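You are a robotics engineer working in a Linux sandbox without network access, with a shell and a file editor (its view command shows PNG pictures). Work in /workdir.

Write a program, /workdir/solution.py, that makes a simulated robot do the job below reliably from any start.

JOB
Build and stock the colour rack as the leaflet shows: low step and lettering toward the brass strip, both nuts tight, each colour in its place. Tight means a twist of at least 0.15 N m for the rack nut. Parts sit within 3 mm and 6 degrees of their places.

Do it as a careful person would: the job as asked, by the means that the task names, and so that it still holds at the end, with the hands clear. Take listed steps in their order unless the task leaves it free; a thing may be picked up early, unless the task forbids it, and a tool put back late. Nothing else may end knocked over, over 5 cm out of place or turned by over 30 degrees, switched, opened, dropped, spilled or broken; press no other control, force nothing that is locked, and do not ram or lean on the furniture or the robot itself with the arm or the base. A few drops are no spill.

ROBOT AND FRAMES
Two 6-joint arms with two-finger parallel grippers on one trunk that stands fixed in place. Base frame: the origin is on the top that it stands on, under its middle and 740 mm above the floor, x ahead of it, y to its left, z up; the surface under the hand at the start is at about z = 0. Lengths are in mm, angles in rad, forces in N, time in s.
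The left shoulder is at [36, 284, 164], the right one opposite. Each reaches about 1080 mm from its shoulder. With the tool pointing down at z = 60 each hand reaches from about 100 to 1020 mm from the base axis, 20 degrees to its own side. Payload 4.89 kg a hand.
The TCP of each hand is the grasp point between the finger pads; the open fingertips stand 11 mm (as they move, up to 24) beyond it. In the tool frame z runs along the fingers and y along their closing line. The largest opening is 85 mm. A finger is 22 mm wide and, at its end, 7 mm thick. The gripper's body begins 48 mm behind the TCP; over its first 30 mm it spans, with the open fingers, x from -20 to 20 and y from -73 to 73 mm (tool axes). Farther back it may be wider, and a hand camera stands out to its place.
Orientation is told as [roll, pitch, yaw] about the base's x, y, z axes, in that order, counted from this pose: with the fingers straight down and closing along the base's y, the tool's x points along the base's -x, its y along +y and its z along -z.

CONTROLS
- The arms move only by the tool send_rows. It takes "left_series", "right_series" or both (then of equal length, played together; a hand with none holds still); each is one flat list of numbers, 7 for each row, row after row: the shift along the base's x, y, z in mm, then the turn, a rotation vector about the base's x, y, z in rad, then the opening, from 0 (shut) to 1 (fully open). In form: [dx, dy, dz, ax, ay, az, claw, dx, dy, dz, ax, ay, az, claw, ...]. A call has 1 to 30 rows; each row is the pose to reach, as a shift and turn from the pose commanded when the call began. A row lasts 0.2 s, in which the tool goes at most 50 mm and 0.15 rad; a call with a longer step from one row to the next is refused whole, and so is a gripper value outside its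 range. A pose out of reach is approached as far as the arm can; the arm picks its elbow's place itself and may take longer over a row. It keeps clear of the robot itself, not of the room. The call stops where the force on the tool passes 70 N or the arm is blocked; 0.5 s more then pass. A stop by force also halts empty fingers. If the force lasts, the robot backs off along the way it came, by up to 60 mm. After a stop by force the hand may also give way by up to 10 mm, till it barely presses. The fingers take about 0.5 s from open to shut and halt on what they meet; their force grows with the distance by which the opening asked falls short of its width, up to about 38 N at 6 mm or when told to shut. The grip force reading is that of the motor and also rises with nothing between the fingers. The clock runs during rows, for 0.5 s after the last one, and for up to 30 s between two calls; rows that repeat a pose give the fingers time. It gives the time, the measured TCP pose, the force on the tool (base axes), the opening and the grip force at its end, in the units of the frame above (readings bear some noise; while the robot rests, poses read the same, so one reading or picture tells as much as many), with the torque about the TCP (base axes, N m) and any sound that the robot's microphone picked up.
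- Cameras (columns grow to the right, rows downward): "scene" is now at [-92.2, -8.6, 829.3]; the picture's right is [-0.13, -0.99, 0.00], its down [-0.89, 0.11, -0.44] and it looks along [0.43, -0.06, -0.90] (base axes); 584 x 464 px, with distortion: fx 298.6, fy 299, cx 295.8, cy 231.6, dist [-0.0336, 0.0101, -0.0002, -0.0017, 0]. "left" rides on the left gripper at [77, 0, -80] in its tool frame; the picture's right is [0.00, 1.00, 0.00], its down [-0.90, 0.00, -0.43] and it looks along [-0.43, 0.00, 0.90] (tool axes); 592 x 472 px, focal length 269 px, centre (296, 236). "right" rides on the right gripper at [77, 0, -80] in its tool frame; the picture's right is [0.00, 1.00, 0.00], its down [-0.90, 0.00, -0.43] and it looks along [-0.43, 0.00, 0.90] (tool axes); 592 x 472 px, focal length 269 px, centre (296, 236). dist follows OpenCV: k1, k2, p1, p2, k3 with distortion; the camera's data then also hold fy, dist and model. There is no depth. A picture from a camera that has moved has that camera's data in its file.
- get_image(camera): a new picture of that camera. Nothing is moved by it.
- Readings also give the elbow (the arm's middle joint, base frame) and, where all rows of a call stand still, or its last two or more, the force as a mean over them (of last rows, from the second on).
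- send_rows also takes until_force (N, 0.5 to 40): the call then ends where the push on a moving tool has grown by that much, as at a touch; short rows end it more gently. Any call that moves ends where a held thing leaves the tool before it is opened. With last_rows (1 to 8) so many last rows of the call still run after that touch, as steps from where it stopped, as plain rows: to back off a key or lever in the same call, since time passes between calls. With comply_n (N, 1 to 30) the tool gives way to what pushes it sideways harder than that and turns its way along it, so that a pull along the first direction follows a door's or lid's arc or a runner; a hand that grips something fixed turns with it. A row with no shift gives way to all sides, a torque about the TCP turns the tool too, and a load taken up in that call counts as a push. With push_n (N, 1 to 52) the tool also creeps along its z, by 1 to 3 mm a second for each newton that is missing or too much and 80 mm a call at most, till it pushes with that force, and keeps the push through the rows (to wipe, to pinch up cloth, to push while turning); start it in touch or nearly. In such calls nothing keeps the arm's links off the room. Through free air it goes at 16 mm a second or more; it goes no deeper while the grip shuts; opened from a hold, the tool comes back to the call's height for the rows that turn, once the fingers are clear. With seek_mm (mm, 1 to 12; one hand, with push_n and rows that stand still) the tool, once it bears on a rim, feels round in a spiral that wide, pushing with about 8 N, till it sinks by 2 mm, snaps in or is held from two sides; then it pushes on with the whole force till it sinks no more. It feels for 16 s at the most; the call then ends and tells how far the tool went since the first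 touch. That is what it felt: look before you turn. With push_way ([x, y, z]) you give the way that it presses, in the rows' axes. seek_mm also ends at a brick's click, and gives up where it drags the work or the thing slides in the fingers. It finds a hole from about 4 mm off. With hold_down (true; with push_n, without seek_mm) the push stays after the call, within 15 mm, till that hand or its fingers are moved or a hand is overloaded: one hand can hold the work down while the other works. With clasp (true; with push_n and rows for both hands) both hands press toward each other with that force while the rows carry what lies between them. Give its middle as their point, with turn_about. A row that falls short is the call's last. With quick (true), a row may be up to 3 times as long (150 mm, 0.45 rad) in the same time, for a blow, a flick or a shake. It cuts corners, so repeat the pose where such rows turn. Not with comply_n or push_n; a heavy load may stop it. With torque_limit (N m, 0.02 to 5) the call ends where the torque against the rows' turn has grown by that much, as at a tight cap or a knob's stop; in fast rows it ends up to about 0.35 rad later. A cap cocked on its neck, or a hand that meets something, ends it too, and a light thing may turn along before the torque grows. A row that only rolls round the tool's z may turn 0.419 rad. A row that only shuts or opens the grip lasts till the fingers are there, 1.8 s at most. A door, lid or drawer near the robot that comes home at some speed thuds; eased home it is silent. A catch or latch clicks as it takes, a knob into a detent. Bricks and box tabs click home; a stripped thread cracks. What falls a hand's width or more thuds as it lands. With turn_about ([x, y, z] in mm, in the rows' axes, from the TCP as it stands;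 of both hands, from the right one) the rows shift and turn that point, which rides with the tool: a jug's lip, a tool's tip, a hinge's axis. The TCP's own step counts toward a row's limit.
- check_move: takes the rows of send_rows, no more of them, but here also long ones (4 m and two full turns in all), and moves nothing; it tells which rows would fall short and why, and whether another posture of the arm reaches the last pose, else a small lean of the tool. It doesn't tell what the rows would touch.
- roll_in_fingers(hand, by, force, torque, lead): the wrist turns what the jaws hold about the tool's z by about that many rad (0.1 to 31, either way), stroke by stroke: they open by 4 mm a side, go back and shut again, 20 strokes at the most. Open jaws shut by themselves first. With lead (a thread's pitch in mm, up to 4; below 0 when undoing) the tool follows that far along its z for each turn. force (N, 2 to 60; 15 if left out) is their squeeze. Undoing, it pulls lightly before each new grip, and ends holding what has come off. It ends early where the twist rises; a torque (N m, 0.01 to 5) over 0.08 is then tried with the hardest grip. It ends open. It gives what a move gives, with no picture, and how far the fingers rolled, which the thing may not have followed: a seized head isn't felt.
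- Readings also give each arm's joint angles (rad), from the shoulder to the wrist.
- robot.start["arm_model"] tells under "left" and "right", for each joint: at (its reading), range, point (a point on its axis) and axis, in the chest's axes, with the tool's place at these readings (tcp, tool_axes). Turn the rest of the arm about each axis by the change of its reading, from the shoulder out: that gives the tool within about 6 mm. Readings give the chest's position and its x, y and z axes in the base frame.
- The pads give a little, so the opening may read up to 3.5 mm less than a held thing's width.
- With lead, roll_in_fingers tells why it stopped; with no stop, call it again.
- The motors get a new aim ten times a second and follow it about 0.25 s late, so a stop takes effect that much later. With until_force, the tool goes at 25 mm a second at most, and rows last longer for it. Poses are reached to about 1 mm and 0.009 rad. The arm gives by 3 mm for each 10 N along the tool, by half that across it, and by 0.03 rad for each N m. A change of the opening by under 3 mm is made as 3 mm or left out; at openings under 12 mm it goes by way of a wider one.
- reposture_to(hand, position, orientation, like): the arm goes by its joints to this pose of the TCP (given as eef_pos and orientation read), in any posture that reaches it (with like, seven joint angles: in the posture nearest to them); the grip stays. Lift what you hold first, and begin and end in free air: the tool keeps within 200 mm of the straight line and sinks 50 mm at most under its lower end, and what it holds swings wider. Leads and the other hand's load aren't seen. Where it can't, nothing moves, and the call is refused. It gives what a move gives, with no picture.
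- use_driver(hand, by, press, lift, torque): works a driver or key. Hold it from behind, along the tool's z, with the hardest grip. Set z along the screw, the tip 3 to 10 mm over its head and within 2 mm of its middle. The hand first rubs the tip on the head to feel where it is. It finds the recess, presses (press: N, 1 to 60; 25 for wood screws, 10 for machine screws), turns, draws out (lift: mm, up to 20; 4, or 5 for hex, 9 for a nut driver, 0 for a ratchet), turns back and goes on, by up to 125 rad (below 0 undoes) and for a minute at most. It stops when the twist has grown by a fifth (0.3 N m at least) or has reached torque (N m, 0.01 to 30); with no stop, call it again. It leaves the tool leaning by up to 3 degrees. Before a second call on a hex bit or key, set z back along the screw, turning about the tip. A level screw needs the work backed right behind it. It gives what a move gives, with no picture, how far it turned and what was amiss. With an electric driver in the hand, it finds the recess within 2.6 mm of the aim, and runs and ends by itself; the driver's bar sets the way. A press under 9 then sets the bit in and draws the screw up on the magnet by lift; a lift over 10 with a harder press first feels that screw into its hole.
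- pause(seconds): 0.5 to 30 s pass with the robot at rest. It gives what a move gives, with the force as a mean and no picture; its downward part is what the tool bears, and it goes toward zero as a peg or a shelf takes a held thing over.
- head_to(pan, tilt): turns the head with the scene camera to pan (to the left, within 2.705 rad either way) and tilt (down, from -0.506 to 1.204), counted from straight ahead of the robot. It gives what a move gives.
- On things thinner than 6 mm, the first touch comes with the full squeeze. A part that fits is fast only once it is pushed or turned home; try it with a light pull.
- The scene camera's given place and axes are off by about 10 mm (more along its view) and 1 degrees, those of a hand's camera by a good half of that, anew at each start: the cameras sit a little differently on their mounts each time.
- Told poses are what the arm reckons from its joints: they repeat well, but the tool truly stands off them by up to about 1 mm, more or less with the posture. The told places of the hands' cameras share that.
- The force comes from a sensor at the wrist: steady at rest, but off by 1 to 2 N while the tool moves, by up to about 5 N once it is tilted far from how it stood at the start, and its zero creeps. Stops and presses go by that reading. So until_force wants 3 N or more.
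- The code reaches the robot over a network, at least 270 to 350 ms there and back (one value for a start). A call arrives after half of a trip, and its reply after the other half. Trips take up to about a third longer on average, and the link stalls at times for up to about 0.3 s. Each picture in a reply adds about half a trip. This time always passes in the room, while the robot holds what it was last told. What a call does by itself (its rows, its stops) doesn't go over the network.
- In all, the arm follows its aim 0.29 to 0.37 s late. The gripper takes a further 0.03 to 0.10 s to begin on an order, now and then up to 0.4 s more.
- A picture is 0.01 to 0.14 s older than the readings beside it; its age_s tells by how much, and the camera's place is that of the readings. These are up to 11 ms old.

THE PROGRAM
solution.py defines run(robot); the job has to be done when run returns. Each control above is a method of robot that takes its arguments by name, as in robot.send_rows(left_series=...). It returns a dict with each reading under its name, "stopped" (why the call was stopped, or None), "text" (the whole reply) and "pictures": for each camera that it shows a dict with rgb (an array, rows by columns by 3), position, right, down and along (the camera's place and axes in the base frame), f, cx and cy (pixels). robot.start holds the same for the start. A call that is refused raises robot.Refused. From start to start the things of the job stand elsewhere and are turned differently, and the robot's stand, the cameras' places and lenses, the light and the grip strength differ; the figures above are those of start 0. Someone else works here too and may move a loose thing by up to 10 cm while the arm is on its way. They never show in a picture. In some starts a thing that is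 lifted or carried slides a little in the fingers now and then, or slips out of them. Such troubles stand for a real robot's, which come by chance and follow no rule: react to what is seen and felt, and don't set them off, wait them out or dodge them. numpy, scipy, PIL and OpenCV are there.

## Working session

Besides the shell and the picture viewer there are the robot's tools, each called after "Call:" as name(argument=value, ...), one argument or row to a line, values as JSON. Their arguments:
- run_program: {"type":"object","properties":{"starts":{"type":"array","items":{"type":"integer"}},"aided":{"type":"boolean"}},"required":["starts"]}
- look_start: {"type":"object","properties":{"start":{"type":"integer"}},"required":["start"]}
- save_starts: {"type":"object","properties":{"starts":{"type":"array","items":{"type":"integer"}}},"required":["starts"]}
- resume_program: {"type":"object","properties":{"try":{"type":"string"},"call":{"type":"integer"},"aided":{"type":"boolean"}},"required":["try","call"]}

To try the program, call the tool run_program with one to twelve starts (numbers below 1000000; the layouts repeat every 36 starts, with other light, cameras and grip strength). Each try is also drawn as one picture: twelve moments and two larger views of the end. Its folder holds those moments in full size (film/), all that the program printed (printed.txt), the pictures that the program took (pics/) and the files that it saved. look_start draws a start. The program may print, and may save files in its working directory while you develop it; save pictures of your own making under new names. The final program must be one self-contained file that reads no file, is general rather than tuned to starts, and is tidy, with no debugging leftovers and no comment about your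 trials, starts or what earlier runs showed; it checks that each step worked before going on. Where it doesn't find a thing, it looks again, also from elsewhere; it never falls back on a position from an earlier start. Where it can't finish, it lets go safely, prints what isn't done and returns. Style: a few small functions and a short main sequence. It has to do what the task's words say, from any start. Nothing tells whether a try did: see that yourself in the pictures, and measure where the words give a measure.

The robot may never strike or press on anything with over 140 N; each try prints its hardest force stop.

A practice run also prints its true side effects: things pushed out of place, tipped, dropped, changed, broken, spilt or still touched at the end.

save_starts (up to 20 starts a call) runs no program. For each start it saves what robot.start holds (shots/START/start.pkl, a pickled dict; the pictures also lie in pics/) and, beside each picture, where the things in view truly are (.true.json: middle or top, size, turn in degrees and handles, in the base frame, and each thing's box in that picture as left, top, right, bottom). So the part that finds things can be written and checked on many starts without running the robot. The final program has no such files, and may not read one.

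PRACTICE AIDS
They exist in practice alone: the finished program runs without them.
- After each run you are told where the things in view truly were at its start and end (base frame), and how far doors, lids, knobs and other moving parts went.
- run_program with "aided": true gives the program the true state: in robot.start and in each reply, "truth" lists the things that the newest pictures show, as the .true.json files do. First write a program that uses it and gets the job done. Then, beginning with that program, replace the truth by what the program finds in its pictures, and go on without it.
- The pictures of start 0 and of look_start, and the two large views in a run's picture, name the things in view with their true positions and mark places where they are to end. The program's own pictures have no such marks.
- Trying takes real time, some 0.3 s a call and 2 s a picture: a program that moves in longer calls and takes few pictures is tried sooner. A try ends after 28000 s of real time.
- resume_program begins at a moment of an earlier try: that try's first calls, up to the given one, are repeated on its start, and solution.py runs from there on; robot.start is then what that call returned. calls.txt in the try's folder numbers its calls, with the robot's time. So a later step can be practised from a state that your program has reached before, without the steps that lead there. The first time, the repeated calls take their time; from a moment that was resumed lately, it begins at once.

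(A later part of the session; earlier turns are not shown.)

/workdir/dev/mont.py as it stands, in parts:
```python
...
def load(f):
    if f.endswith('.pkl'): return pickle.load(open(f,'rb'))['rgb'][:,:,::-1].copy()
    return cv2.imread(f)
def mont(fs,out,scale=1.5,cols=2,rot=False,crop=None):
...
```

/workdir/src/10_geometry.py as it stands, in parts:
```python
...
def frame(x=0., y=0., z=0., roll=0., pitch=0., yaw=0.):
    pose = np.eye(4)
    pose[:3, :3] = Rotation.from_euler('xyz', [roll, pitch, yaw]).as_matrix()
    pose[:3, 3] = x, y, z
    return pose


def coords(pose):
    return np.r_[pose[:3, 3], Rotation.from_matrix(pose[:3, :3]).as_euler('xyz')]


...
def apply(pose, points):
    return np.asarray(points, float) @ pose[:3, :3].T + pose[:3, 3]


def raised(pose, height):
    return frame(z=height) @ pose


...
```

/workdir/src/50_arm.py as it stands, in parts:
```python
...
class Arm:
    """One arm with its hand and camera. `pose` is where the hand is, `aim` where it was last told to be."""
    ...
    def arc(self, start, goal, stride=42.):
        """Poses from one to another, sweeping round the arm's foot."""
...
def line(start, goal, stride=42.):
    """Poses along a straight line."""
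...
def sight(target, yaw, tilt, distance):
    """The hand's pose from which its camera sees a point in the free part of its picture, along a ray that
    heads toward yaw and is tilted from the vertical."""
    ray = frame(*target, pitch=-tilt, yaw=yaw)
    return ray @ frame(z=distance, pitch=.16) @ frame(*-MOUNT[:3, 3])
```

Call:
run_program(
  starts=[2,8],
)

```text
start 2: the program ran to its end; ended at 121 s after 68 calls; force stops 0; side effects: none; picture: runs/009_start2/film.png
truly, at the start (base frame, mm): marble plinth middle [364.0, -128.0, 9.0], turned -85.0 degrees; stepped side middle [279.0, 177.0, 62.0], turned -80.0 degrees; stepped side middle [288.0, 125.0, 62.0], turned -80.0 degrees; rack shelf middle [316.0, -310.0, 6.0], turned 0.0 degrees; rack shelf middle [292.0, -396.0, 6.0], turned -2.0 degrees; rack shelf middle [203.0, -527.0, 6.0], turned 176.0 degrees; back board middle [508.0, -434.0, 69.0], turned -82.0 degrees; gold glitter pot middle [139.0, -130.0, 13.0], turned 150.0 degrees; pink glitter pot middle [76.0, -254.0, 13.0], turned -169.0 degrees; silver glitter pot middle [81.0, -116.0, 13.0], turned -125.0 degrees; teal glitter pot middle [114.0, -25.0, 13.0], turned 22.0 degrees; black powder jar middle [269.0, 258.0, 21.0], turned 120.0 degrees; beige powder jar middle [285.0, 372.0, 21.0], turned -20.0 degrees; purple powder jar middle [404.0, 79.0, 21.0], turned 91.0 degrees; yellow powder jar middle [359.0, 264.0, 21.0], turned -71.0 degrees; red lacquer bottle middle [159.0, 363.0, 34.0], turned -140.0 degrees
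truly, at the end (base frame, mm): marble plinth middle [364.0, -128.0, 9.0], turned -85.0 degrees; stepped side middle [279.0, 177.0, 62.0], turned -80.0 degrees; stepped side middle [288.0, 125.0, 62.0], turned -80.0 degrees; rack shelf middle [316.0, -310.0, 6.0], turned 0.0 degrees; rack shelf middle [292.0, -396.0, 6.0], turned -2.0 degrees; rack shelf middle [203.0, -527.0, 6.0], turned 176.0 degrees; back board middle [508.0, -434.0, 69.0], turned -82.0 degrees; gold glitter pot middle [139.0, -130.0, 13.0], turned 150.0 degrees; pink glitter pot middle [76.0, -254.0, 13.0], turned -169.0 degrees; silver glitter pot middle [81.0, -116.0, 13.0], turned -125.0 degrees; teal glitter pot middle [114.0, -25.0, 13.0], turned 22.0 degrees; black powder jar middle [269.0, 258.0, 21.0], turned 120.0 degrees; beige powder jar middle [285.0, 372.0, 21.0], turned -20.0 degrees; purple powder jar middle [404.0, 79.0, 21.0], turned 91.0 degrees; yellow powder jar middle [359.0, 264.0, 21.0], turned -71.0 degrees; red lacquer bottle middle [159.0, 363.0, 34.0], turned -140.0 degrees
[ 3.73e+02 -1.36e+02  0.00e+00  0.00e+00  0.00e+00  1.00e-01] 0.9778718948364258
right [ 3.62973e+02 -1.28051e+02 -1.72000e-01  0.00000e+00  0.00000e+00
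  8.00000e-02] [ 4.3531e+00 -3.5483e+00 -2.1919e+00  9.6000e-03  4.3000e-03  4.0000e-04]
left [ 3.62632e+02 -1.29066e+02 -2.06000e-01  0.00000e+00  0.00000e+00
  8.00000e-02] [ 5.0178e+00  2.9918e+00 -9.5035e+00  5.7000e-03  3.3000e-03 -8.3000e-03]

start 8: the program crashed; ended at 81 s after 39 calls; force stops 1, the hardest at 70 N; side effects: none; picture: runs/009_start8/film.png
truly, at the start (base frame, mm): marble plinth middle [406.0, -254.0, 9.0], turned -93.0 degrees; stepped side middle [335.0, -22.0, 62.0], turned -87.0 degrees; stepped side middle [338.0, -74.0, 62.0], turned -87.0 degrees; rack shelf middle [344.0, -463.0, 6.0], turned 1.0 degrees; rack shelf middle [281.0, -553.0, 6.0], turned 180.0 degrees; rack shelf middle [274.0, -693.0, 6.0], turned 6.0 degrees; back board middle [519.0, -599.0, 69.0], turned -94.0 degrees; gold glitter pot middle [177.0, -255.0, 13.0], turned -57.0 degrees; pink glitter pot middle [151.0, -192.0, 13.0], turned 87.0 degrees; silver glitter pot middle [283.0, 120.0, 13.0], turned -154.0 degrees; teal glitter pot middle [268.0, -216.0, 13.0], turned -118.0 degrees; black powder jar middle [72.0, -108.0, 21.0], turned -142.0 degrees; beige powder jar middle [166.0, 157.0, 21.0], turned 155.0 degrees; purple powder jar middle [522.0, 112.0, 21.0], turned 157.0 degrees; yellow powder jar middle [339.0, 94.0, 21.0], turned 109.0 degrees; red lacquer bottle middle [377.0, 167.0, 34.0], turned 97.0 degrees
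truly, at the end (base frame, mm): marble plinth middle [406.0, -254.0, 9.0], turned -93.0 degrees; stepped side middle [335.0, -22.0, 62.0], turned -87.0 degrees; stepped side middle [338.0, -74.0, 62.0], turned -87.0 degrees; rack shelf middle [344.0, -463.0, 6.0], turned 1.0 degrees; rack shelf middle [281.0, -553.0, 6.0], turned 180.0 degrees; rack shelf middle [274.0, -693.0, 6.0], turned 6.0 degrees; back board middle [519.0, -599.0, 69.0], turned -94.0 degrees; gold glitter pot middle [177.0, -255.0, 13.0], turned -57.0 degrees; pink glitter pot middle [151.0, -192.0, 13.0], turned 87.0 degrees; silver glitter pot middle [283.0, 120.0, 13.0], turned -154.0 degrees; teal glitter pot middle [268.0, -216.0, 13.0], turned -118.0 degrees; black powder jar middle [72.0, -108.0, 21.0], turned -142.0 degrees; beige powder jar middle [166.0, 157.0, 21.0], turned 155.0 degrees; purple powder jar middle [522.0, 112.0, 21.0], turned 157.0 degrees; yellow powder jar middle [339.0, 94.0, 21.0], turned 109.0 degrees; red lacquer bottle middle [377.0, 167.0, 34.0], turned 97.0 degrees
[ 4.06e+02 -2.53e+02  0.00e+00  0.00e+00  0.00e+00 -4.00e-02] 0.9908840656280518
right [ 4.05293e+02 -2.54062e+02  4.77000e-01  0.00000e+00  0.00000e+00
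 -5.40000e-02] [-0.1483 -1.0685  0.4323  0.0028 -0.0024 -0.0063]
Traceback (most recent call last):
  File "solution.py", line 440, in run
    if go(arm,sight(apply(P,(0,dy,18)),y0+yaw,tilt,dist),340 if i==0 else None): V.append(snap(arm,n+'_c%d'%i))
       ~~^^^^^^^^^^^^^^^^^^^^^^^^^^^^^^^^^^^^^^^^^^^^^^^^^^^^^^^^^^^^^^^^^^^^^^
  File "solution.py", line 428, in go
    arm.follow(path); return True
    ~~~~~~~~~~^^^^^^
  File "solution.py", line 370, in follow
    raise Trouble(f'the {self.name} arm did not arrive: {stopped or "out of reach"}')
<run_path>.Trouble: the left arm did not arrive: stopped in row 19 (left hand): the force on the tool passed its limit at 70 N (the readings are from after the stop); the commanded pose is now the measured one
```

```bash
cd /workdir && ls -la . src dev runs && cat src/*.py
```

```text
.:
total 60
drwxr-xr-x  9 agent agent  4096 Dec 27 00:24 .
drwxr-xr-x 22 root  root   4096 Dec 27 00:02 ..
drwxr-xr-x  2 agent agent  4096 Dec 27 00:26 dev
drwxr-xr-x  2 agent agent  4096 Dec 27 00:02 pics
drwxr-xr-x 10 agent agent  4096 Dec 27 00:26 runs
drwxr-xr-x 26 agent agent  4096 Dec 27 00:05 shots
-rw-r--r--  1 agent agent 19717 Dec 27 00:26 solution.py
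drwxr-xr-x  2 agent agent  4096 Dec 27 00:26 src
drwxr-xr-x  3 agent agent  4096 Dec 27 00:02 start0
drwxr-xr-x  2 agent agent  4096 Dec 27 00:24 tmp

dev:
total 52
drwxr-xr-x 2 agent agent 4096 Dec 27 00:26 .
drwxr-xr-x 9 agent agent 4096 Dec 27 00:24 ..
-rw-r--r-- 1 agent agent 3338 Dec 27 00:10 ba.py
-rw-r--r-- 1 agent agent 1449 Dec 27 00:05 e1.py
-rw-r--r-- 1 agent agent 2533 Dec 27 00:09 e2.py
-rw-r--r-- 1 agent agent 1435 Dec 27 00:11 e3.py
-rw-r--r-- 1 agent agent 2782 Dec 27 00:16 e4.py
-rw-r--r-- 1 agent agent 1560 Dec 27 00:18 e5.py
-rw-r--r-- 1 agent agent 1692 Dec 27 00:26 e6.py
-rw-r--r-- 1 agent agent 1193 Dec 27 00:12 meas.py
-rw-r--r-- 1 agent agent 1259 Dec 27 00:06 mont.py
-rw-r--r-- 1 agent agent 1270 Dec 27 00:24 off.py
-rw-r--r-- 1 agent agent 1810 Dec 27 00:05 xlib.py

runs:
total 40
drwxr-xr-x 10 agent agent 4096 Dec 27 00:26 .
drwxr-xr-x  9 agent agent 4096 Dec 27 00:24 ..
drwxr-xr-x  3 agent agent 4096 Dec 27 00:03 002_start1
drwxr-xr-x  4 agent agent 4096 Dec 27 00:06 004_start0
drwxr-xr-x  4 agent agent 4096 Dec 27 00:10 005_start0
drwxr-xr-x  4 agent agent 4096 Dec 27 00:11 006_start0
drwxr-xr-x  4 agent agent 4096 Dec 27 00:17 007_start0
drwxr-xr-x  4 agent agent 4096 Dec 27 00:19 008_start0
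drwxr-xr-x  4 agent agent 4096 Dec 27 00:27 009_start2
drwxr-xr-x  4 agent agent 4096 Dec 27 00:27 009_start8

src:
total 36
drwxr-xr-x 2 agent agent 4096 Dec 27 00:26 .
drwxr-xr-x 9 agent agent 4096 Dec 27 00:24 ..
-rw-r--r-- 1 agent agent 2299 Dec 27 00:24 10_geometry.py
-rw-r--r-- 1 agent agent 1902 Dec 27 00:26 20_parts.py
-rw-r--r-- 1 agent agent 8492 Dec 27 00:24 30_vision.py
-rw-r--r-- 1 agent agent 5332 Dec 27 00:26 50_arm.py
"""Builds the colour rack and stocks it as its leaflet shows.

Lengths are in mm and angles in rad. A pose is a 4 x 4 matrix in the base frame. A hand's frame sits at its TCP,
with y along the closing line and z up while the fingers point down. The rack's frame sits under the middle of the
plinth, with x from the brass strip toward the back board.
"""
from dataclasses import dataclass, field
from itertools import product

import cv2
import numpy as np
from scipy.optimize import least_squares, linear_sum_assignment
from scipy.spatial import cKDTree
from scipy.spatial.transform import Rotation


class Trouble(Exception):
    """A step did not work."""


# ---------------------------------------------------------------- geometry

X, Y, Z, ROLL, PITCH, YAW = range(6)


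def frame(x=0., y=0., z=0., roll=0., pitch=0., yaw=0.):
    pose = np.eye(4)
    pose[:3, :3] = Rotation.from_euler('xyz', [roll, pitch, yaw]).as_matrix()
    pose[:3, 3] = x, y, z
    return pose


def coords(pose):
    return np.r_[pose[:3, 3], Rotation.from_matrix(pose[:3, :3]).as_euler('xyz')]


def inv(pose):
    return np.linalg.inv(pose)


def apply(pose, points):
    return np.asarray(points, float) @ pose[:3, :3].T + pose[:3, 3]


def raised(pose, height):
    return frame(z=height) @ pose


def wrap(angle):
    return (angle + np.pi) % (2 * np.pi) - np.pi


def unit(vectors):
    return vectors / np.maximum(np.linalg.norm(vectors, axis=-1, keepdims=True), 1e-9)


def gap(a, b):
    """Level distance between two poses."""
    return float(np.linalg.norm(a[:2, 3] - b[:2, 3]))


def ring(radius, z, count=24, x=0., y=0.):
    angles = np.linspace(0, 2 * np.pi, count, endpoint=False)
    return np.column_stack([x + radius * np.cos(angles), y + radius * np.sin(angles), np.full(count, z)])


def corners(box):
    return np.array(list(product(*box)), float)


def skin(boxes, pitch=5.):
    """Points spread over the faces of boxes, each given as its ranges in x, y and z."""
    points = []
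    for box in boxes:
        axes = [np.linspace(low, high, int(abs(high - low) / pitch) + 2) for low, high in box]
        grid = np.stack(np.meshgrid(*axes), -1).reshape(-1, 3)
        points.append(grid[((grid == [a[0] for a in axes]) | (grid == [a[-1] for a in axes])).any(1)])
    return np.vstack(points)


# ---------------------------------------------------------------- the parts

PLINTH_TOP = 18.
SLOT_X, SLOT_Y = (-64.8, 56.8), 114.
STRIP = (-87., -79.), (-90., 90.)


def tip_depth(opening):
    """How far the fingertips stand beyond the TCP."""
    return np.sqrt(57.15 ** 2 - (opening / 2 - 5.4) ** 2) - 32.4


def hand_boxes(opening):
    """Pads, finger links, palm, camera and body of a hand."""
    pad, tip = opening / 2, -tip_depth(opening)
    finger = [((-11, 11), (pad, pad + 7.5), (tip, tip + 6)), ((-11, 11), (pad, pad + 13.5), (tip + 6, tip + 40)),
              ((-16, 16), (pad, pad + 33), (tip + 40, 50)), ((-20, 20), (0, max(67, pad + 33)), (50, 95))]
    mirrored = [(xs, (-ys[1], -ys[0]), zs) for xs, ys, zs in finger]
    return finger + mirrored + [((-99, 55), (-18, 18), (82, 125)), ((-40, 40), (-40, 40), (98, 200))]


def outline(cue, points, pitch=6., normal=(0, 0, 1)):
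    """Edge samples along a path that runs anticlockwise about a face's normal: the cue, the points, the way along
    the edge and the way out of the face."""
    rows = []
    for a, b in zip(np.array(points[:-1], float), np.array(points[1:], float)):
        length, along = np.linalg.norm(b - a), unit(b - a)
        rows += [(a + along * s, along, np.cross(along, normal))
                 for s in np.linspace(1.8, length - 1.8, max(3, int(length / pitch)))]
    return (cue, *map(np.array, zip(*rows)))


def rectangle(cue, xs, ys, z, pitch=6.):
    return outline(cue, [(xs[i], ys[j], z) for i, j in ((0, 0), (1, 0), (1, 1), (0, 1), (0, 0))], pitch)


def circle(cue, radius, z, x=0., y=0., count=24):
    out = ring(1, 0, count)
    return cue, ring(radius, z, count, x, y), np.cross((0, 0, 1), out), out


def plinth_edges(eye):
    slots = [rectangle('dark', SLOT_X, (y - 3.8, y + 3.8), PLINTH_TOP) for y in (-SLOT_Y, SLOT_Y)]
    return slots + [rectangle('brass', *STRIP, PLINTH_TOP, 9.)]


# ---------------------------------------------------------------- seeing

MOUNT = np.array([[0, .90345, .4287, -76.9], [1, 0, 0, 0], [0, .4287, -.90345, 80.1], [0, 0, 0, 1]])
CUES = {'dark': (-.3, -.5, -.2), 'light': (.3, .5, .2), 'brass': (.5, .5, -1), 'pink': (1, -1.3, .3),
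        'plum': (0, -1.6, .8)}


class View:
    """A picture from a hand's camera, with the camera's corrected pose."""

    def __init__(self, picture, arm):
        self.arm = arm
        self.told = np.eye(4)
        axes = np.column_stack([picture[key] for key in ('right', 'down', 'along')])
        self.told[:3, :3] = Rotation.from_matrix(axes).as_matrix()
        self.told[:3, 3] = picture['position']
        self.focal, self.centre = picture['f'], np.array([picture['cx'], picture['cy']]) - .5
        self.rgb = np.asarray(picture['rgb'], np.float32)
        self.hidden = np.zeros(self.rgb.shape[:2], np.uint8)
        for box in hand_boxes(arm.opening)[:-2]:
            self.hide(apply(self.hand, corners(box)))
        self.rgb /= self.neutral()

    @property
    def hand(self):
        return self.arm.frame_error @ self.told @ inv(MOUNT)

    @property
    def camera(self):
        return self.arm.frame_error @ self.told @ self.arm.mount_error

    def neutral(self):
        """The colour of plain grey in this picture."""
        pixels = self.rgb[::4, ::4][self.hidden[::4, ::4] == 0]
        pixels = pixels[np.ptp(pixels, axis=1) < .25 * pixels.max(1)]
        return np.median(pixels, axis=0) + 1

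    def project(self, points, camera=None):
        local = apply(inv(self.camera if camera is None else camera), points)
        return local[..., :2] / np.maximum(local[..., 2:], 1) * self.focal + self.centre

    def locate(self, pixels, z):
        """Where the rays through pixels meet the level plane at height z."""
        flat = (np.atleast_2d(pixels) - self.centre) / self.focal
        camera = self.camera
        rays = np.column_stack([flat, np.ones(len(flat))]) @ camera[:3, :3].T
        return camera[:3, 3] + rays * (z - camera[2, 3]) / np.minimum(rays[:, 2:], -.01)

    def hull(self, points):
        return cv2.convexHull(np.clip(self.project(points), -3000, 3000).round().astype(np.int32))

    def hide(self, points):
        """Leave out the part of the picture that a convex body covers."""
        hull = self.hull(points)
        cv2.fillConvexPoly(self.hidden, hull, 1)
        cv2.polylines(self.hidden, [hull], True, 1, 3)

    def cue(self, name):
        """One number for each pixel, higher inside the thing sought; NaN where it is hidden."""
        image = self.rgb @ np.float32(CUES[name] if isinstance(name, str) else name)
        image[self.hidden > 0] = np.nan
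        return image


def sample(image, u, v):
    return cv2.remap(image, np.float32(u), np.float32(v), cv2.INTER_LINEAR, borderValue=(np.nan,) * 4)


def edges_seen(view, shape, pose):
    return shape(apply(inv(pose), view.camera[:3, 3]))


def search(view, shape, around, span, turns, step=3., count=1):
    """The level poses near another at which a shape's edges show best, each with a score of up to 1."""
    shifts = np.array(list(product(*[np.arange(-half, half + 1, step) for half in span], [0])))
    to_camera = inv(view.camera)
    moved = np.float32(shifts @ to_camera[:3, :3].T)
    images, scores = {}, []

    def look_up(cue, points):
        if cue not in images:
            images[cue] = view.cue(cue)
        local = np.float32(apply(to_camera, points))
        scale = np.float32(view.focal) / np.maximum(local[:, 2:] + moved[:, 2], 1)
        u, v = [(local[:, k:k + 1] + moved[:, k]) * scale + np.float32(view.centre[k]) for k in (0, 1)]
        return np.hstack([sample(images[cue], u[:, k:k + 30000], v[:, k:k + 30000])
                          for k in range(0, len(moved), 30000)])

    for turn in turns:
        pose = around @ frame(yaw=turn)
        groups = edges_seen(view, shape, pose)
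        stride = max(1, sum(len(group[1]) for group in groups) // 60)
        contrast = [look_up(cue, apply(pose, (points - step * out)[::stride]))
                    - look_up(cue, apply(pose, (points + step * out)[::stride])) for cue, points, _, out in groups]
        scores.append(np.nan_to_num(np.clip(np.vstack(contrast) / .2, -1, 1)).mean(0))
    scores, found = np.array(scores), []
    for _ in range(count):
        turn, spot = np.unravel_index(scores.argmax(), scores.shape)
        found.append((frame(*shifts[spot]) @ around @ frame(yaw=turns[turn]), float(scores[turn, spot])))
        scores[:, np.linalg.norm(shifts - shifts[spot], axis=1) < 30] = -1
    return found


def match(view, shape, pose, reach):
    """For the shape's edge points in view: each point, the pixel at which an edge crosses its normal, that normal,
    and whether the edge is distinct."""
    offsets = np.arange(-reach - 1.5, reach + 1.6, .5)
    parts = []
    for cue, points, along, out in edges_seen(view, shape, pose):
        pixels = view.project(apply(pose, points))
        tangents = view.project(apply(pose, points + along)) - pixels
        normals = unit(tangents)[:, ::-1] * [1, -1]
        normals *= np.sign(((view.project(apply(pose, points + out)) - pixels) * normals).sum(1))[:, None]
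        image = view.cue(cue)
        lines = pixels[:, None] + offsets[:, None] * normals[:, None]
        profile = np.mean([sample(image, *(lines + k * unit(tangents)[:, None]).transpose(2, 0, 1))
                           for k in (-1, 0, 1)], 0)
        shown = np.isfinite(profile).all(1)
        profile = np.nan_to_num(profile)
        fall = profile[:, :-4] + profile[:, 1:-3] - profile[:, 3:-1] - profile[:, 4:]
        peak = 1 + (fall * (1 - .3 * (offsets[2:-2] / reach) ** 2))[:, 1:-1].argmax(1)
        before, best, after = [fall[np.arange(len(fall)), peak + k] for k in (-1, 0, 1)]
        fine = np.clip(.5 * (after - before) / np.maximum(2 * best - before - after, 1e-6), -1, 1)
        hits = pixels + (offsets[2:-2][peak] + .5 * fine)[:, None] * normals
        parts.append([values[shown] for values in (points, hits, normals, best > .07)])
    return [np.concatenate(column) for column in zip(*parts)]


def misfit(view, matched, pose, camera=None):
    points, hits, normals, distinct = matched
    return ((view.project(apply(pose, points), camera) - hits) * normals).sum(1) * distinct


def refine(views, shape, pose, free=(X, Y, YAW), reaches=(6, 3, 2), slack=(5, 5, 5, .1, .1, .1)):
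    """Fit a shape's edges to pictures. Gives the pose and the share of the edges in view that agree with it."""
    free = list(free)
    scale, step = np.array(slack, float)[free], np.zeros(len(free))

    def moved(values):
        full = np.zeros(6)
        full[free] = values * scale
        return pose @ frame(*full)

    for reach in reaches:
        matches = [match(view, shape, moved(step), reach) for view in views]
        step = least_squares(lambda values: np.concatenate(
            [misfit(view, matched, moved(values)) for view, matched in zip(views, matches)] + [.3 * values]),
            step, loss='cauchy', f_scale=.2 * reach, max_nfev=15).x
    agree = np.concatenate([(abs(misfit(view, matched, moved(step))) < 1) & matched[3]
                            for view, matched in zip(views, matches)])
    return moved(step), agree.sum() / max(len(agree), 16)


def calibrate(arm, views, plinth):
    """Find how the camera truly sits on the hand from several views of the plinth. Gives the plinth's pose."""
    poses = [refine([view], plinth_edges, search(view, plinth_edges, plinth, (30, 30), np.arange(-.07, .071, .014),
                                                 2.)[0][0], range(6))[0] for view in views]
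    start = arm.mount_error
    scale, values = np.array([5, 5, 5, .01, .01, .01, 20, 20, 1, .1]), np.zeros(10)

    def unpack(values):
        full = values * scale
        return start @ frame(*full[:6]), plinth @ frame(*full[6:9], yaw=full[9])

    def errors(values):
        mount, pose = unpack(values)
        return np.concatenate([misfit(view, matched, pose, arm.frame_error @ view.told @ mount)
                               for view, matched in zip(views, matches)] + [.5 * values])

    for loss in ('soft_l1', 'cauchy', 'cauchy'):
        matches = [match(view, plinth_edges, pose, 2) for view, pose in zip(views, poses)]
        values = least_squares(errors, values, loss=loss, f_scale=.4).x
        arm.mount_error, pose = unpack(values)
        poses = [pose] * len(views)
    return pose


# ---------------------------------------------------------------- moving

WRIST_HEIGHT, WRIST_OFFSET = 242., 134.


class Arm:
    """One arm with its hand and camera. `pose` is where the hand is, `aim` where it was last told to be."""

    def __init__(self, robot, name):
        self.robot, self.name, self.side = robot, name, 1 if name == 'left' else -1
        self.base = np.add(robot.start['arm_model'][name]['point'][0], robot.start['chest position'])[:2]
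        self.mount_error, self.frame_error, self.bias = np.eye(4), np.eye(4), np.zeros(3)
        self.reply, self.claw = robot.start, 1.
        self.aim = self.pose

    @property
    def pose(self):
        position = self.reply[self.name + '_eef_pos'] + self.bias
        return self.frame_error @ frame(*position, *self.reply[self.name + '_orientation'])

    @property
    def opening(self):
        return self.reply[self.name + '_opening']

    @property
    def force(self):
        return np.array(self.reply[self.name + '_wrist_force'])

    def look(self):
        view = View(self.robot.get_image(camera=self.name)['pictures'][self.name], self)
        offset = view.hand[:3, 3] - self.pose[:3, 3]
        self.bias += offset
        self.aim = frame(*offset) @ self.aim
        return view

    def series(self, poses):
        rows, turn = [], np.zeros(3)
        for pose in poses:
            short = Rotation.from_matrix(pose[:3, :3] @ self.aim[:3, :3].T).as_rotvec()
            turn = min((short, short - 2 * np.pi * unit(short)), key=lambda way: np.linalg.norm(way - turn))
            rows += [*(pose[:3, 3] - self.aim[:3, 3]), *turn, self.claw]
        return {self.name + '_series': [float(value) for value in rows]}

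    def can(self, poses):
        """Whether the arm reaches all these poses in turn without meeting the robot."""
        poses = poses[::-(len(poses) // 30 + 1)][::-1]
        try:
            return 'every row is in reach' in self.robot.check_move(**self.series(poses))['text']
        except self.robot.Refused:
            return False

    def send(self, poses, **options):
        """Run through closely spaced poses. Gives the reason if the robot stopped early."""
        for first in range(0, len(poses), 30):
            part = poses[first:first + 30]
            self.reply = self.robot.send_rows(**self.series(part), **options)
            error = coords(inv(part[-1]) @ self.pose)
            on_course = abs(error[:3]).max() < 1.5 and abs(error[3:]).max() < .015
            self.aim = part[-1] @ frame(*error / 2) if on_course else self.pose
            if self.reply['stopped']:
                return self.reply['stopped']

    def follow(self, poses, **options):
        """Run through poses in free air."""
        stopped = self.send(poses + poses[-1:], **options)
        if stopped or np.linalg.norm(self.pose[:3, 3] - poses[-1][:3, 3]) > 5:
            raise Trouble(f'the {self.name} arm did not arrive: {stopped or "out of reach"}')

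    def set_opening(self, width):
        self.claw = min(width / 85, 1.)
        self.send([self.aim])

    def polar(self, pose):
        """The wrist's bearing, distance and height from the arm's foot, then the hand's roll, pitch and yaw, the
        yaw counted so that it lies within the last joint's range."""
        x, y, z = apply(pose, (0, 0, WRIST_HEIGHT)) - np.r_[self.base, 0]
        bearing, distance, (roll, pitch, yaw) = np.arctan2(y, x), np.hypot(x, y), coords(pose)[3:]
        heading = bearing + self.side * np.arcsin(min(1, WRIST_OFFSET / distance))
        return np.array([bearing, distance, z, roll, pitch, heading + wrap(yaw - heading)])

    def from_polar(self, bearing, distance, z, roll, pitch, yaw):
        x, y = self.base + distance * np.array([np.cos(bearing), np.sin(bearing)])
        return frame(x, y, z, roll, pitch, yaw) @ frame(z=-WRIST_HEIGHT)

    def arc(self, start, goal, stride=42.):
        """Poses from one to another, sweeping round the arm's foot."""
        a, b = self.polar(start), self.polar(goal)
        for count in range(1, 200):
            poses = [self.from_polar(*(a + (b - a) * k / count)) for k in range(count + 1)]
            if all(np.linalg.norm(q[:3, 3] - p[:3, 3]) <= stride and np.trace(p[:3, :3].T @ q[:3, :3]) > 2.982
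                   for p, q in zip(poses, poses[1:])) and abs(b[YAW] - a[YAW]) < .14 * count:
                return poses[1:]

    @property
    def parking(self):
        return self.from_polar(self.side * 2.5, 380, 600, 0, 0, self.side * 2.)


def line(start, goal, stride=42.):
    """Poses along a straight line."""
    turn = Rotation.from_matrix(start[:3, :3].T @ goal[:3, :3]).as_rotvec()
    shift = goal[:3, 3] - start[:3, 3]
    count = int(max(np.linalg.norm(shift) / stride, np.linalg.norm(turn) / .13)) + 1
    poses = [frame(*shift * k / count) @ start for k in range(1, count + 1)]
    for k, pose in enumerate(poses, 1):
        pose[:3, :3] = start[:3, :3] @ Rotation.from_rotvec(turn * k / count).as_matrix()
    return poses


def sight(target, yaw, tilt, distance):
    """The hand's pose from which its camera sees a point in the free part of its picture, along a ray that
    heads toward yaw and is tilted from the vertical."""
    ray = frame(*target, pitch=-tilt, yaw=yaw)
    return ray @ frame(z=distance, pitch=.16) @ frame(*-MOUNT[:3, 3])
```

```bash
cd /workdir && cat dev/e6.py dev/off.py dev/mont.py && ls runs/009_start8 && cat runs/009_start8/calls.txt | cut -c1-400 && cat runs/009_start8/printed.txt | tail -30
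```

```text
import pickle
def run(robot):
    arms={n:Arm(robot,n) for n in('left','right')}; out={}
    def go(arm,goal,high=None):
        if high is None: path=arm.arc(arm.aim,goal)
        else:
            a=raised(arm.aim,max(0,high-arm.aim[2,3])); b=raised(goal,max(0,high-goal[2,3]))
            path=line(arm.aim,a)+arm.arc(a,b)+line(b,goal)
        if not arm.can(path): print('cannot',arm.name,coords(goal).round(2)); return False
        arm.follow(path); return True
    def snap(arm,name):
        p=robot.get_image(camera=arm.name)['pictures'][arm.name]; out[name]=p; return View(p,arm)
    P=None
    for n in('right','left'):
        arm=arms[n]; other=arms['left' if n=='right' else 'right']; s=arm.side
        go(other,other.parking,340)
        if P is None:
            go(arm,sight((400,-80,0),0,.2,430),340); v=snap(arm,n+'_E')
            (P,sc),=search(v,plinth_edges,frame(400,-100),(150,300),np.arange(-.5,.51,.035),3.); print(coords(P).round(2),sc)
        V=[]; y0=coords(P)[YAW]
        for i,(dy,yaw,tilt,dist) in enumerate([(0,-1.3,.25,320),(-50,0,.1,260),(0,0,.65,260),(50,0,.1,260),(0,1.3,.25,320)]):
            if go(arm,sight(apply(P,(0,dy,18)),y0+yaw,tilt,dist),340 if i==0 else None): V.append(snap(arm,n+'_c%d'%i))
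        P=calibrate(arm,V,P); out[n]=(arm.mount_error,P); print(n,coords(P).round(3),coords(arm.mount_error).round(4))
        for i,(t,yaw,tilt) in enumerate([((170,-320*s),-2.2,.45),((150,100*s),-1.57,.15),((300,500*s),0,0),((530,330*s),0,.3)]):
            if go(arm,sight((*t,0),yaw*s,tilt,430),330): snap(arm,n+'_s%d'%i)
    go(arm,sight(apply(P,(140,0,40)),y0,.75,300),330); snap(arm,'left_plan')
    pickle.dump(out,open('survey.pkl','wb'))
import sys,glob,pickle,time,os
sys.path.insert(0,'/workdir/dev')
for _f in sorted(glob.glob('/workdir/src/*.py')): exec(compile(open(_f).read(),_f,'exec'))
from mont import mont
np.set_printoptions(precision=3,suppress=True,linewidth=160)
class FakeArm:
    def __init__(s,name='left'): s.name=name; s.opening=85; s.frame_error=np.eye(4); s.mount_error=np.eye(4); s.load=None
def LV(path,arm): return View(pickle.load(open(path,'rb')),arm)
def draw(view,items=(),scale=2,reach=2,crop=None):
    im=np.clip(view.rgb*140,0,255).astype(np.uint8)[:,:,::-1].copy()
    im[view.hidden>0]=im[view.hidden>0]//2+np.uint8([60,0,0])
    im=cv2.resize(im,None,fx=scale,fy=scale,interpolation=cv2.INTER_CUBIC); allp=[]
    for shape,pose in items:
        m=match(view,shape,pose,reach); px=view.project(apply(pose,m[0])); e=misfit(view,m,pose); allp.append(px)
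        for p,ok,er in zip(px,m[3],e):
            cv2.circle(im,tuple(np.round(((p+.5)*scale-.5)*16).astype(int)),20,(0,255,0) if ok and abs(er)<1 else (0,0,255),-1,cv2.LINE_AA,4)
    if crop is not None and allp and len(np.vstack(allp)):
        a=np.vstack(allp); lo=np.maximum(a.min(0)-crop,0)*scale; hi=(a.max(0)+crop)*scale
        im=im[int(lo[1]):int(hi[1]),int(lo[0]):int(hi[0])]
    return im[::-1,::-1].copy()
import sys,pickle,cv2,numpy as np,glob,os
def load(f):
    if f.endswith('.pkl'): return pickle.load(open(f,'rb'))['rgb'][:,:,::-1].copy()
    return cv2.imread(f)
def mont(fs,out,scale=1.5,cols=2,rot=False,crop=None):
    ims=[]
    for f in fs:
        im=load(f) if isinstance(f,str) else f
        if crop: im=im[crop[1]:crop[3],crop[0]:crop[2]]
        if rot: im=im[::-1,::-1]
        im=cv2.resize(im,None,fx=scale,fy=scale,interpolation=cv2.INTER_CUBIC)
        if isinstance(f,str): cv2.putText(im,os.path.basename(f),(5,18),0,0.55,(0,255,255),2)
        ims.append(im)
    H=max(i.shape[0] for i in ims);W=max(i.shape[1] for i in ims)
    ims=[cv2.copyMakeBorder(i,0,H-i.shape[0],0,W-i.shape[1],0) for i in ims]
    while len(ims)%cols: ims.append(np.zeros_like(ims[0]))
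    cv2.imwrite(out,np.vstack([np.hstack(ims[i:i+cols]) for i in range(0,len(ims),cols)]))
if __name__=='__main__':
    import argparse
    a=argparse.ArgumentParser(); a.add_argument('fs',nargs='+'); a.add_argument('-o',default='/workdir/tmp/m.png'); a.add_argument('-s',type=float,default=1.5); a.add_argument('-c',type=int,default=2); a.add_argument('-r',action='store_true'); a.add_argument('--crop',type=int,nargs=4)
    a=a.parse_args(); mont(a.fs,a.o,a.s,a.c,a.r,a.crop)
calls.txt
film
film.png
pics
printed.txt
solution.py
1 0.3 s check_move
2 7.3 s send_rows
3 12.8 s send_rows
4 13.2 s check_move
5 17.9 s send_rows
6 18.2 s get_image
7 19.3 s check_move
8 23.6 s send_rows
9 24.0 s get_image
10 24.6 s check_move
11 27.8 s send_rows
12 28.2 s get_image
13 28.9 s check_move
14 31.1 s send_rows
15 31.5 s get_image
16 32.2 s check_move
17 34.5 s send_rows
18 34.9 s get_image
19 35.6 s check_move
20 38.9 s send_rows
21 39.4 s get_image
22 40.5 s check_move
23 45.5 s send_rows
24 46.0 s get_image
25 46.5 s check_move
26 50.1 s send_rows
27 50.5 s get_image
28 51.1 s check_move
29 55.4 s send_rows
30 55.8 s get_image
31 56.3 s check_move
32 59.2 s send_rows
33 59.6 s get_image
34 60.2 s check_move
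35 67.3 s send_rows
36 68.6 s send_rows
37 69.0 s check_move
38 76.0 s send_rows
39 80.7 s send_rows
[ 4.06e+02 -2.53e+02  0.00e+00  0.00e+00  0.00e+00 -4.00e-02] 0.9908840656280518
right [ 4.05293e+02 -2.54062e+02  4.77000e-01  0.00000e+00  0.00000e+00
 -5.40000e-02] [-0.1483 -1.0685  0.4323  0.0028 -0.0024 -0.0063]
Traceback (most recent call last):
  File "solution.py", line 440, in run
    if go(arm,sight(apply(P,(0,dy,18)),y0+yaw,tilt,dist),340 if i==0 else None): V.append(snap(arm,n+'_c%d'%i))
       ~~^^^^^^^^^^^^^^^^^^^^^^^^^^^^^^^^^^^^^^^^^^^^^^^^^^^^^^^^^^^^^^^^^^^^^^
  File "solution.py", line 428, in go
    arm.follow(path); return True
    ~~~~~~~~~~^^^^^^
  File "solution.py", line 370, in follow
    raise Trouble(f'the {self.name} arm did not arrive: {stopped or "out of reach"}')
<run_path>.Trouble: the left arm did not arrive: stopped in row 19 (left hand): the force on the tool passed its limit at 70 N (the readings are from after the stop); the commanded pose is now the measured one
```

View /workdir/runs/009_start8/film.png

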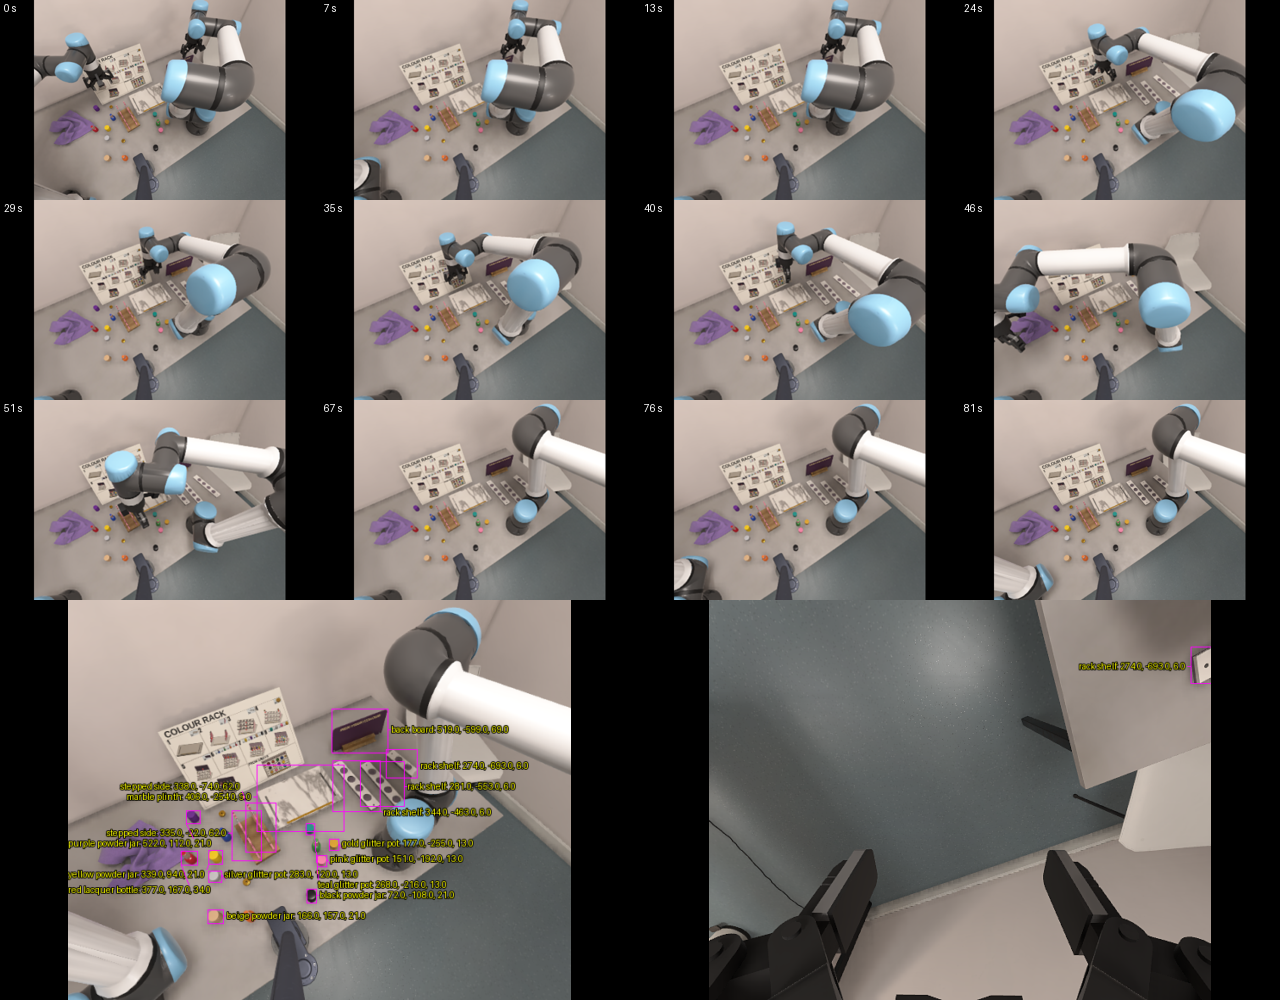

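```bash
cd /workdir && cat > tmp/t.py <<'E'
exec(open('/workdir/dev/off.py').read())
class R: start=pickle.load(open('shots/8/start.pkl','rb'))
arm=Arm(R,'left'); P=frame(405.3,-254,0,yaw=-.054)
a=arm.parking; g=sight(apply(P,(0,0,18)),-.054-1.3,.25,320)
path=line(a,raised(a,max(0,340-a[2,3])))+arm.arc(a,raised(g,max(0,340-g[2,3])))
print(len(path))
for k in range(0,len(path),4): print(k+1,coords(path[k]))
S=pickle.load(open('runs/009_start2/survey.pkl','rb'))
ims=[S[k]['rgb'][::-1,::-1,::-1].copy() for k in S if '_s' in k or '_E' in k or 'plan' in k]
mont(ims,'tmp/m.png',.8,4)
print([k for k in S if '_s' in k or '_E' in k or 'plan' in k])
E
python3 tmp/t.py; ls runs/009_start8/pics | head -50
```

```text
67
1 [-244.635  647.319  358.       0.       0.       2.   ]
5 [-202.918  725.536  356.853    0.      -0.005    1.797]
9 [-141.137  795.625  355.714    0.      -0.011    1.593]
13 [-61.029 852.49  354.582  -0.     -0.016   1.39 ]
17 [ 34.393 891.447 353.457   0.     -0.022   1.187]
21 [140.945 908.537 352.339   0.     -0.027   0.984]
25 [253.457 900.814 351.228   0.     -0.033   0.78 ]
29 [366.02  866.582 350.124   0.     -0.038   0.577]
33 [472.294 805.571 349.028  -0.     -0.044   0.374]
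37 [565.856 719.037 347.939  -0.     -0.049   0.171]
41 [640.564 609.785 346.857   0.     -0.055  -0.033]
45 [690.933 482.086 345.783   0.     -0.06   -0.236]
49 [712.481 341.526 344.715   0.     -0.065  -0.439]
53 [702.04  194.759 343.655  -0.     -0.071  -0.643]
57 [658.004  49.194 342.601  -0.     -0.076  -0.846]
61 [580.507 -87.379 341.556   0.     -0.082  -1.049]
65 [ 471.503 -207.197  340.517    0.      -0.087   -1.252]
['right_E', 'right_s0', 'right_s1', 'right_s2', 'right_s3', 'left_s0', 'left_s1', 'left_s2', 'left_s3', 'left_plan']
000_left.json
000_left.png
000_right.json
000_right.png
000_scene.json
000_scene.png
009_right.json
009_right.png
013_right.json
013_right.png
016_right.json
016_right.png
020_right.json
020_right.png
024_right.json
024_right.png
027_right.json
027_right.png
032_right.json
032_right.png
035_right.json
035_right.png
039_right.json
039_right.png
043_right.json
043_right.png
```

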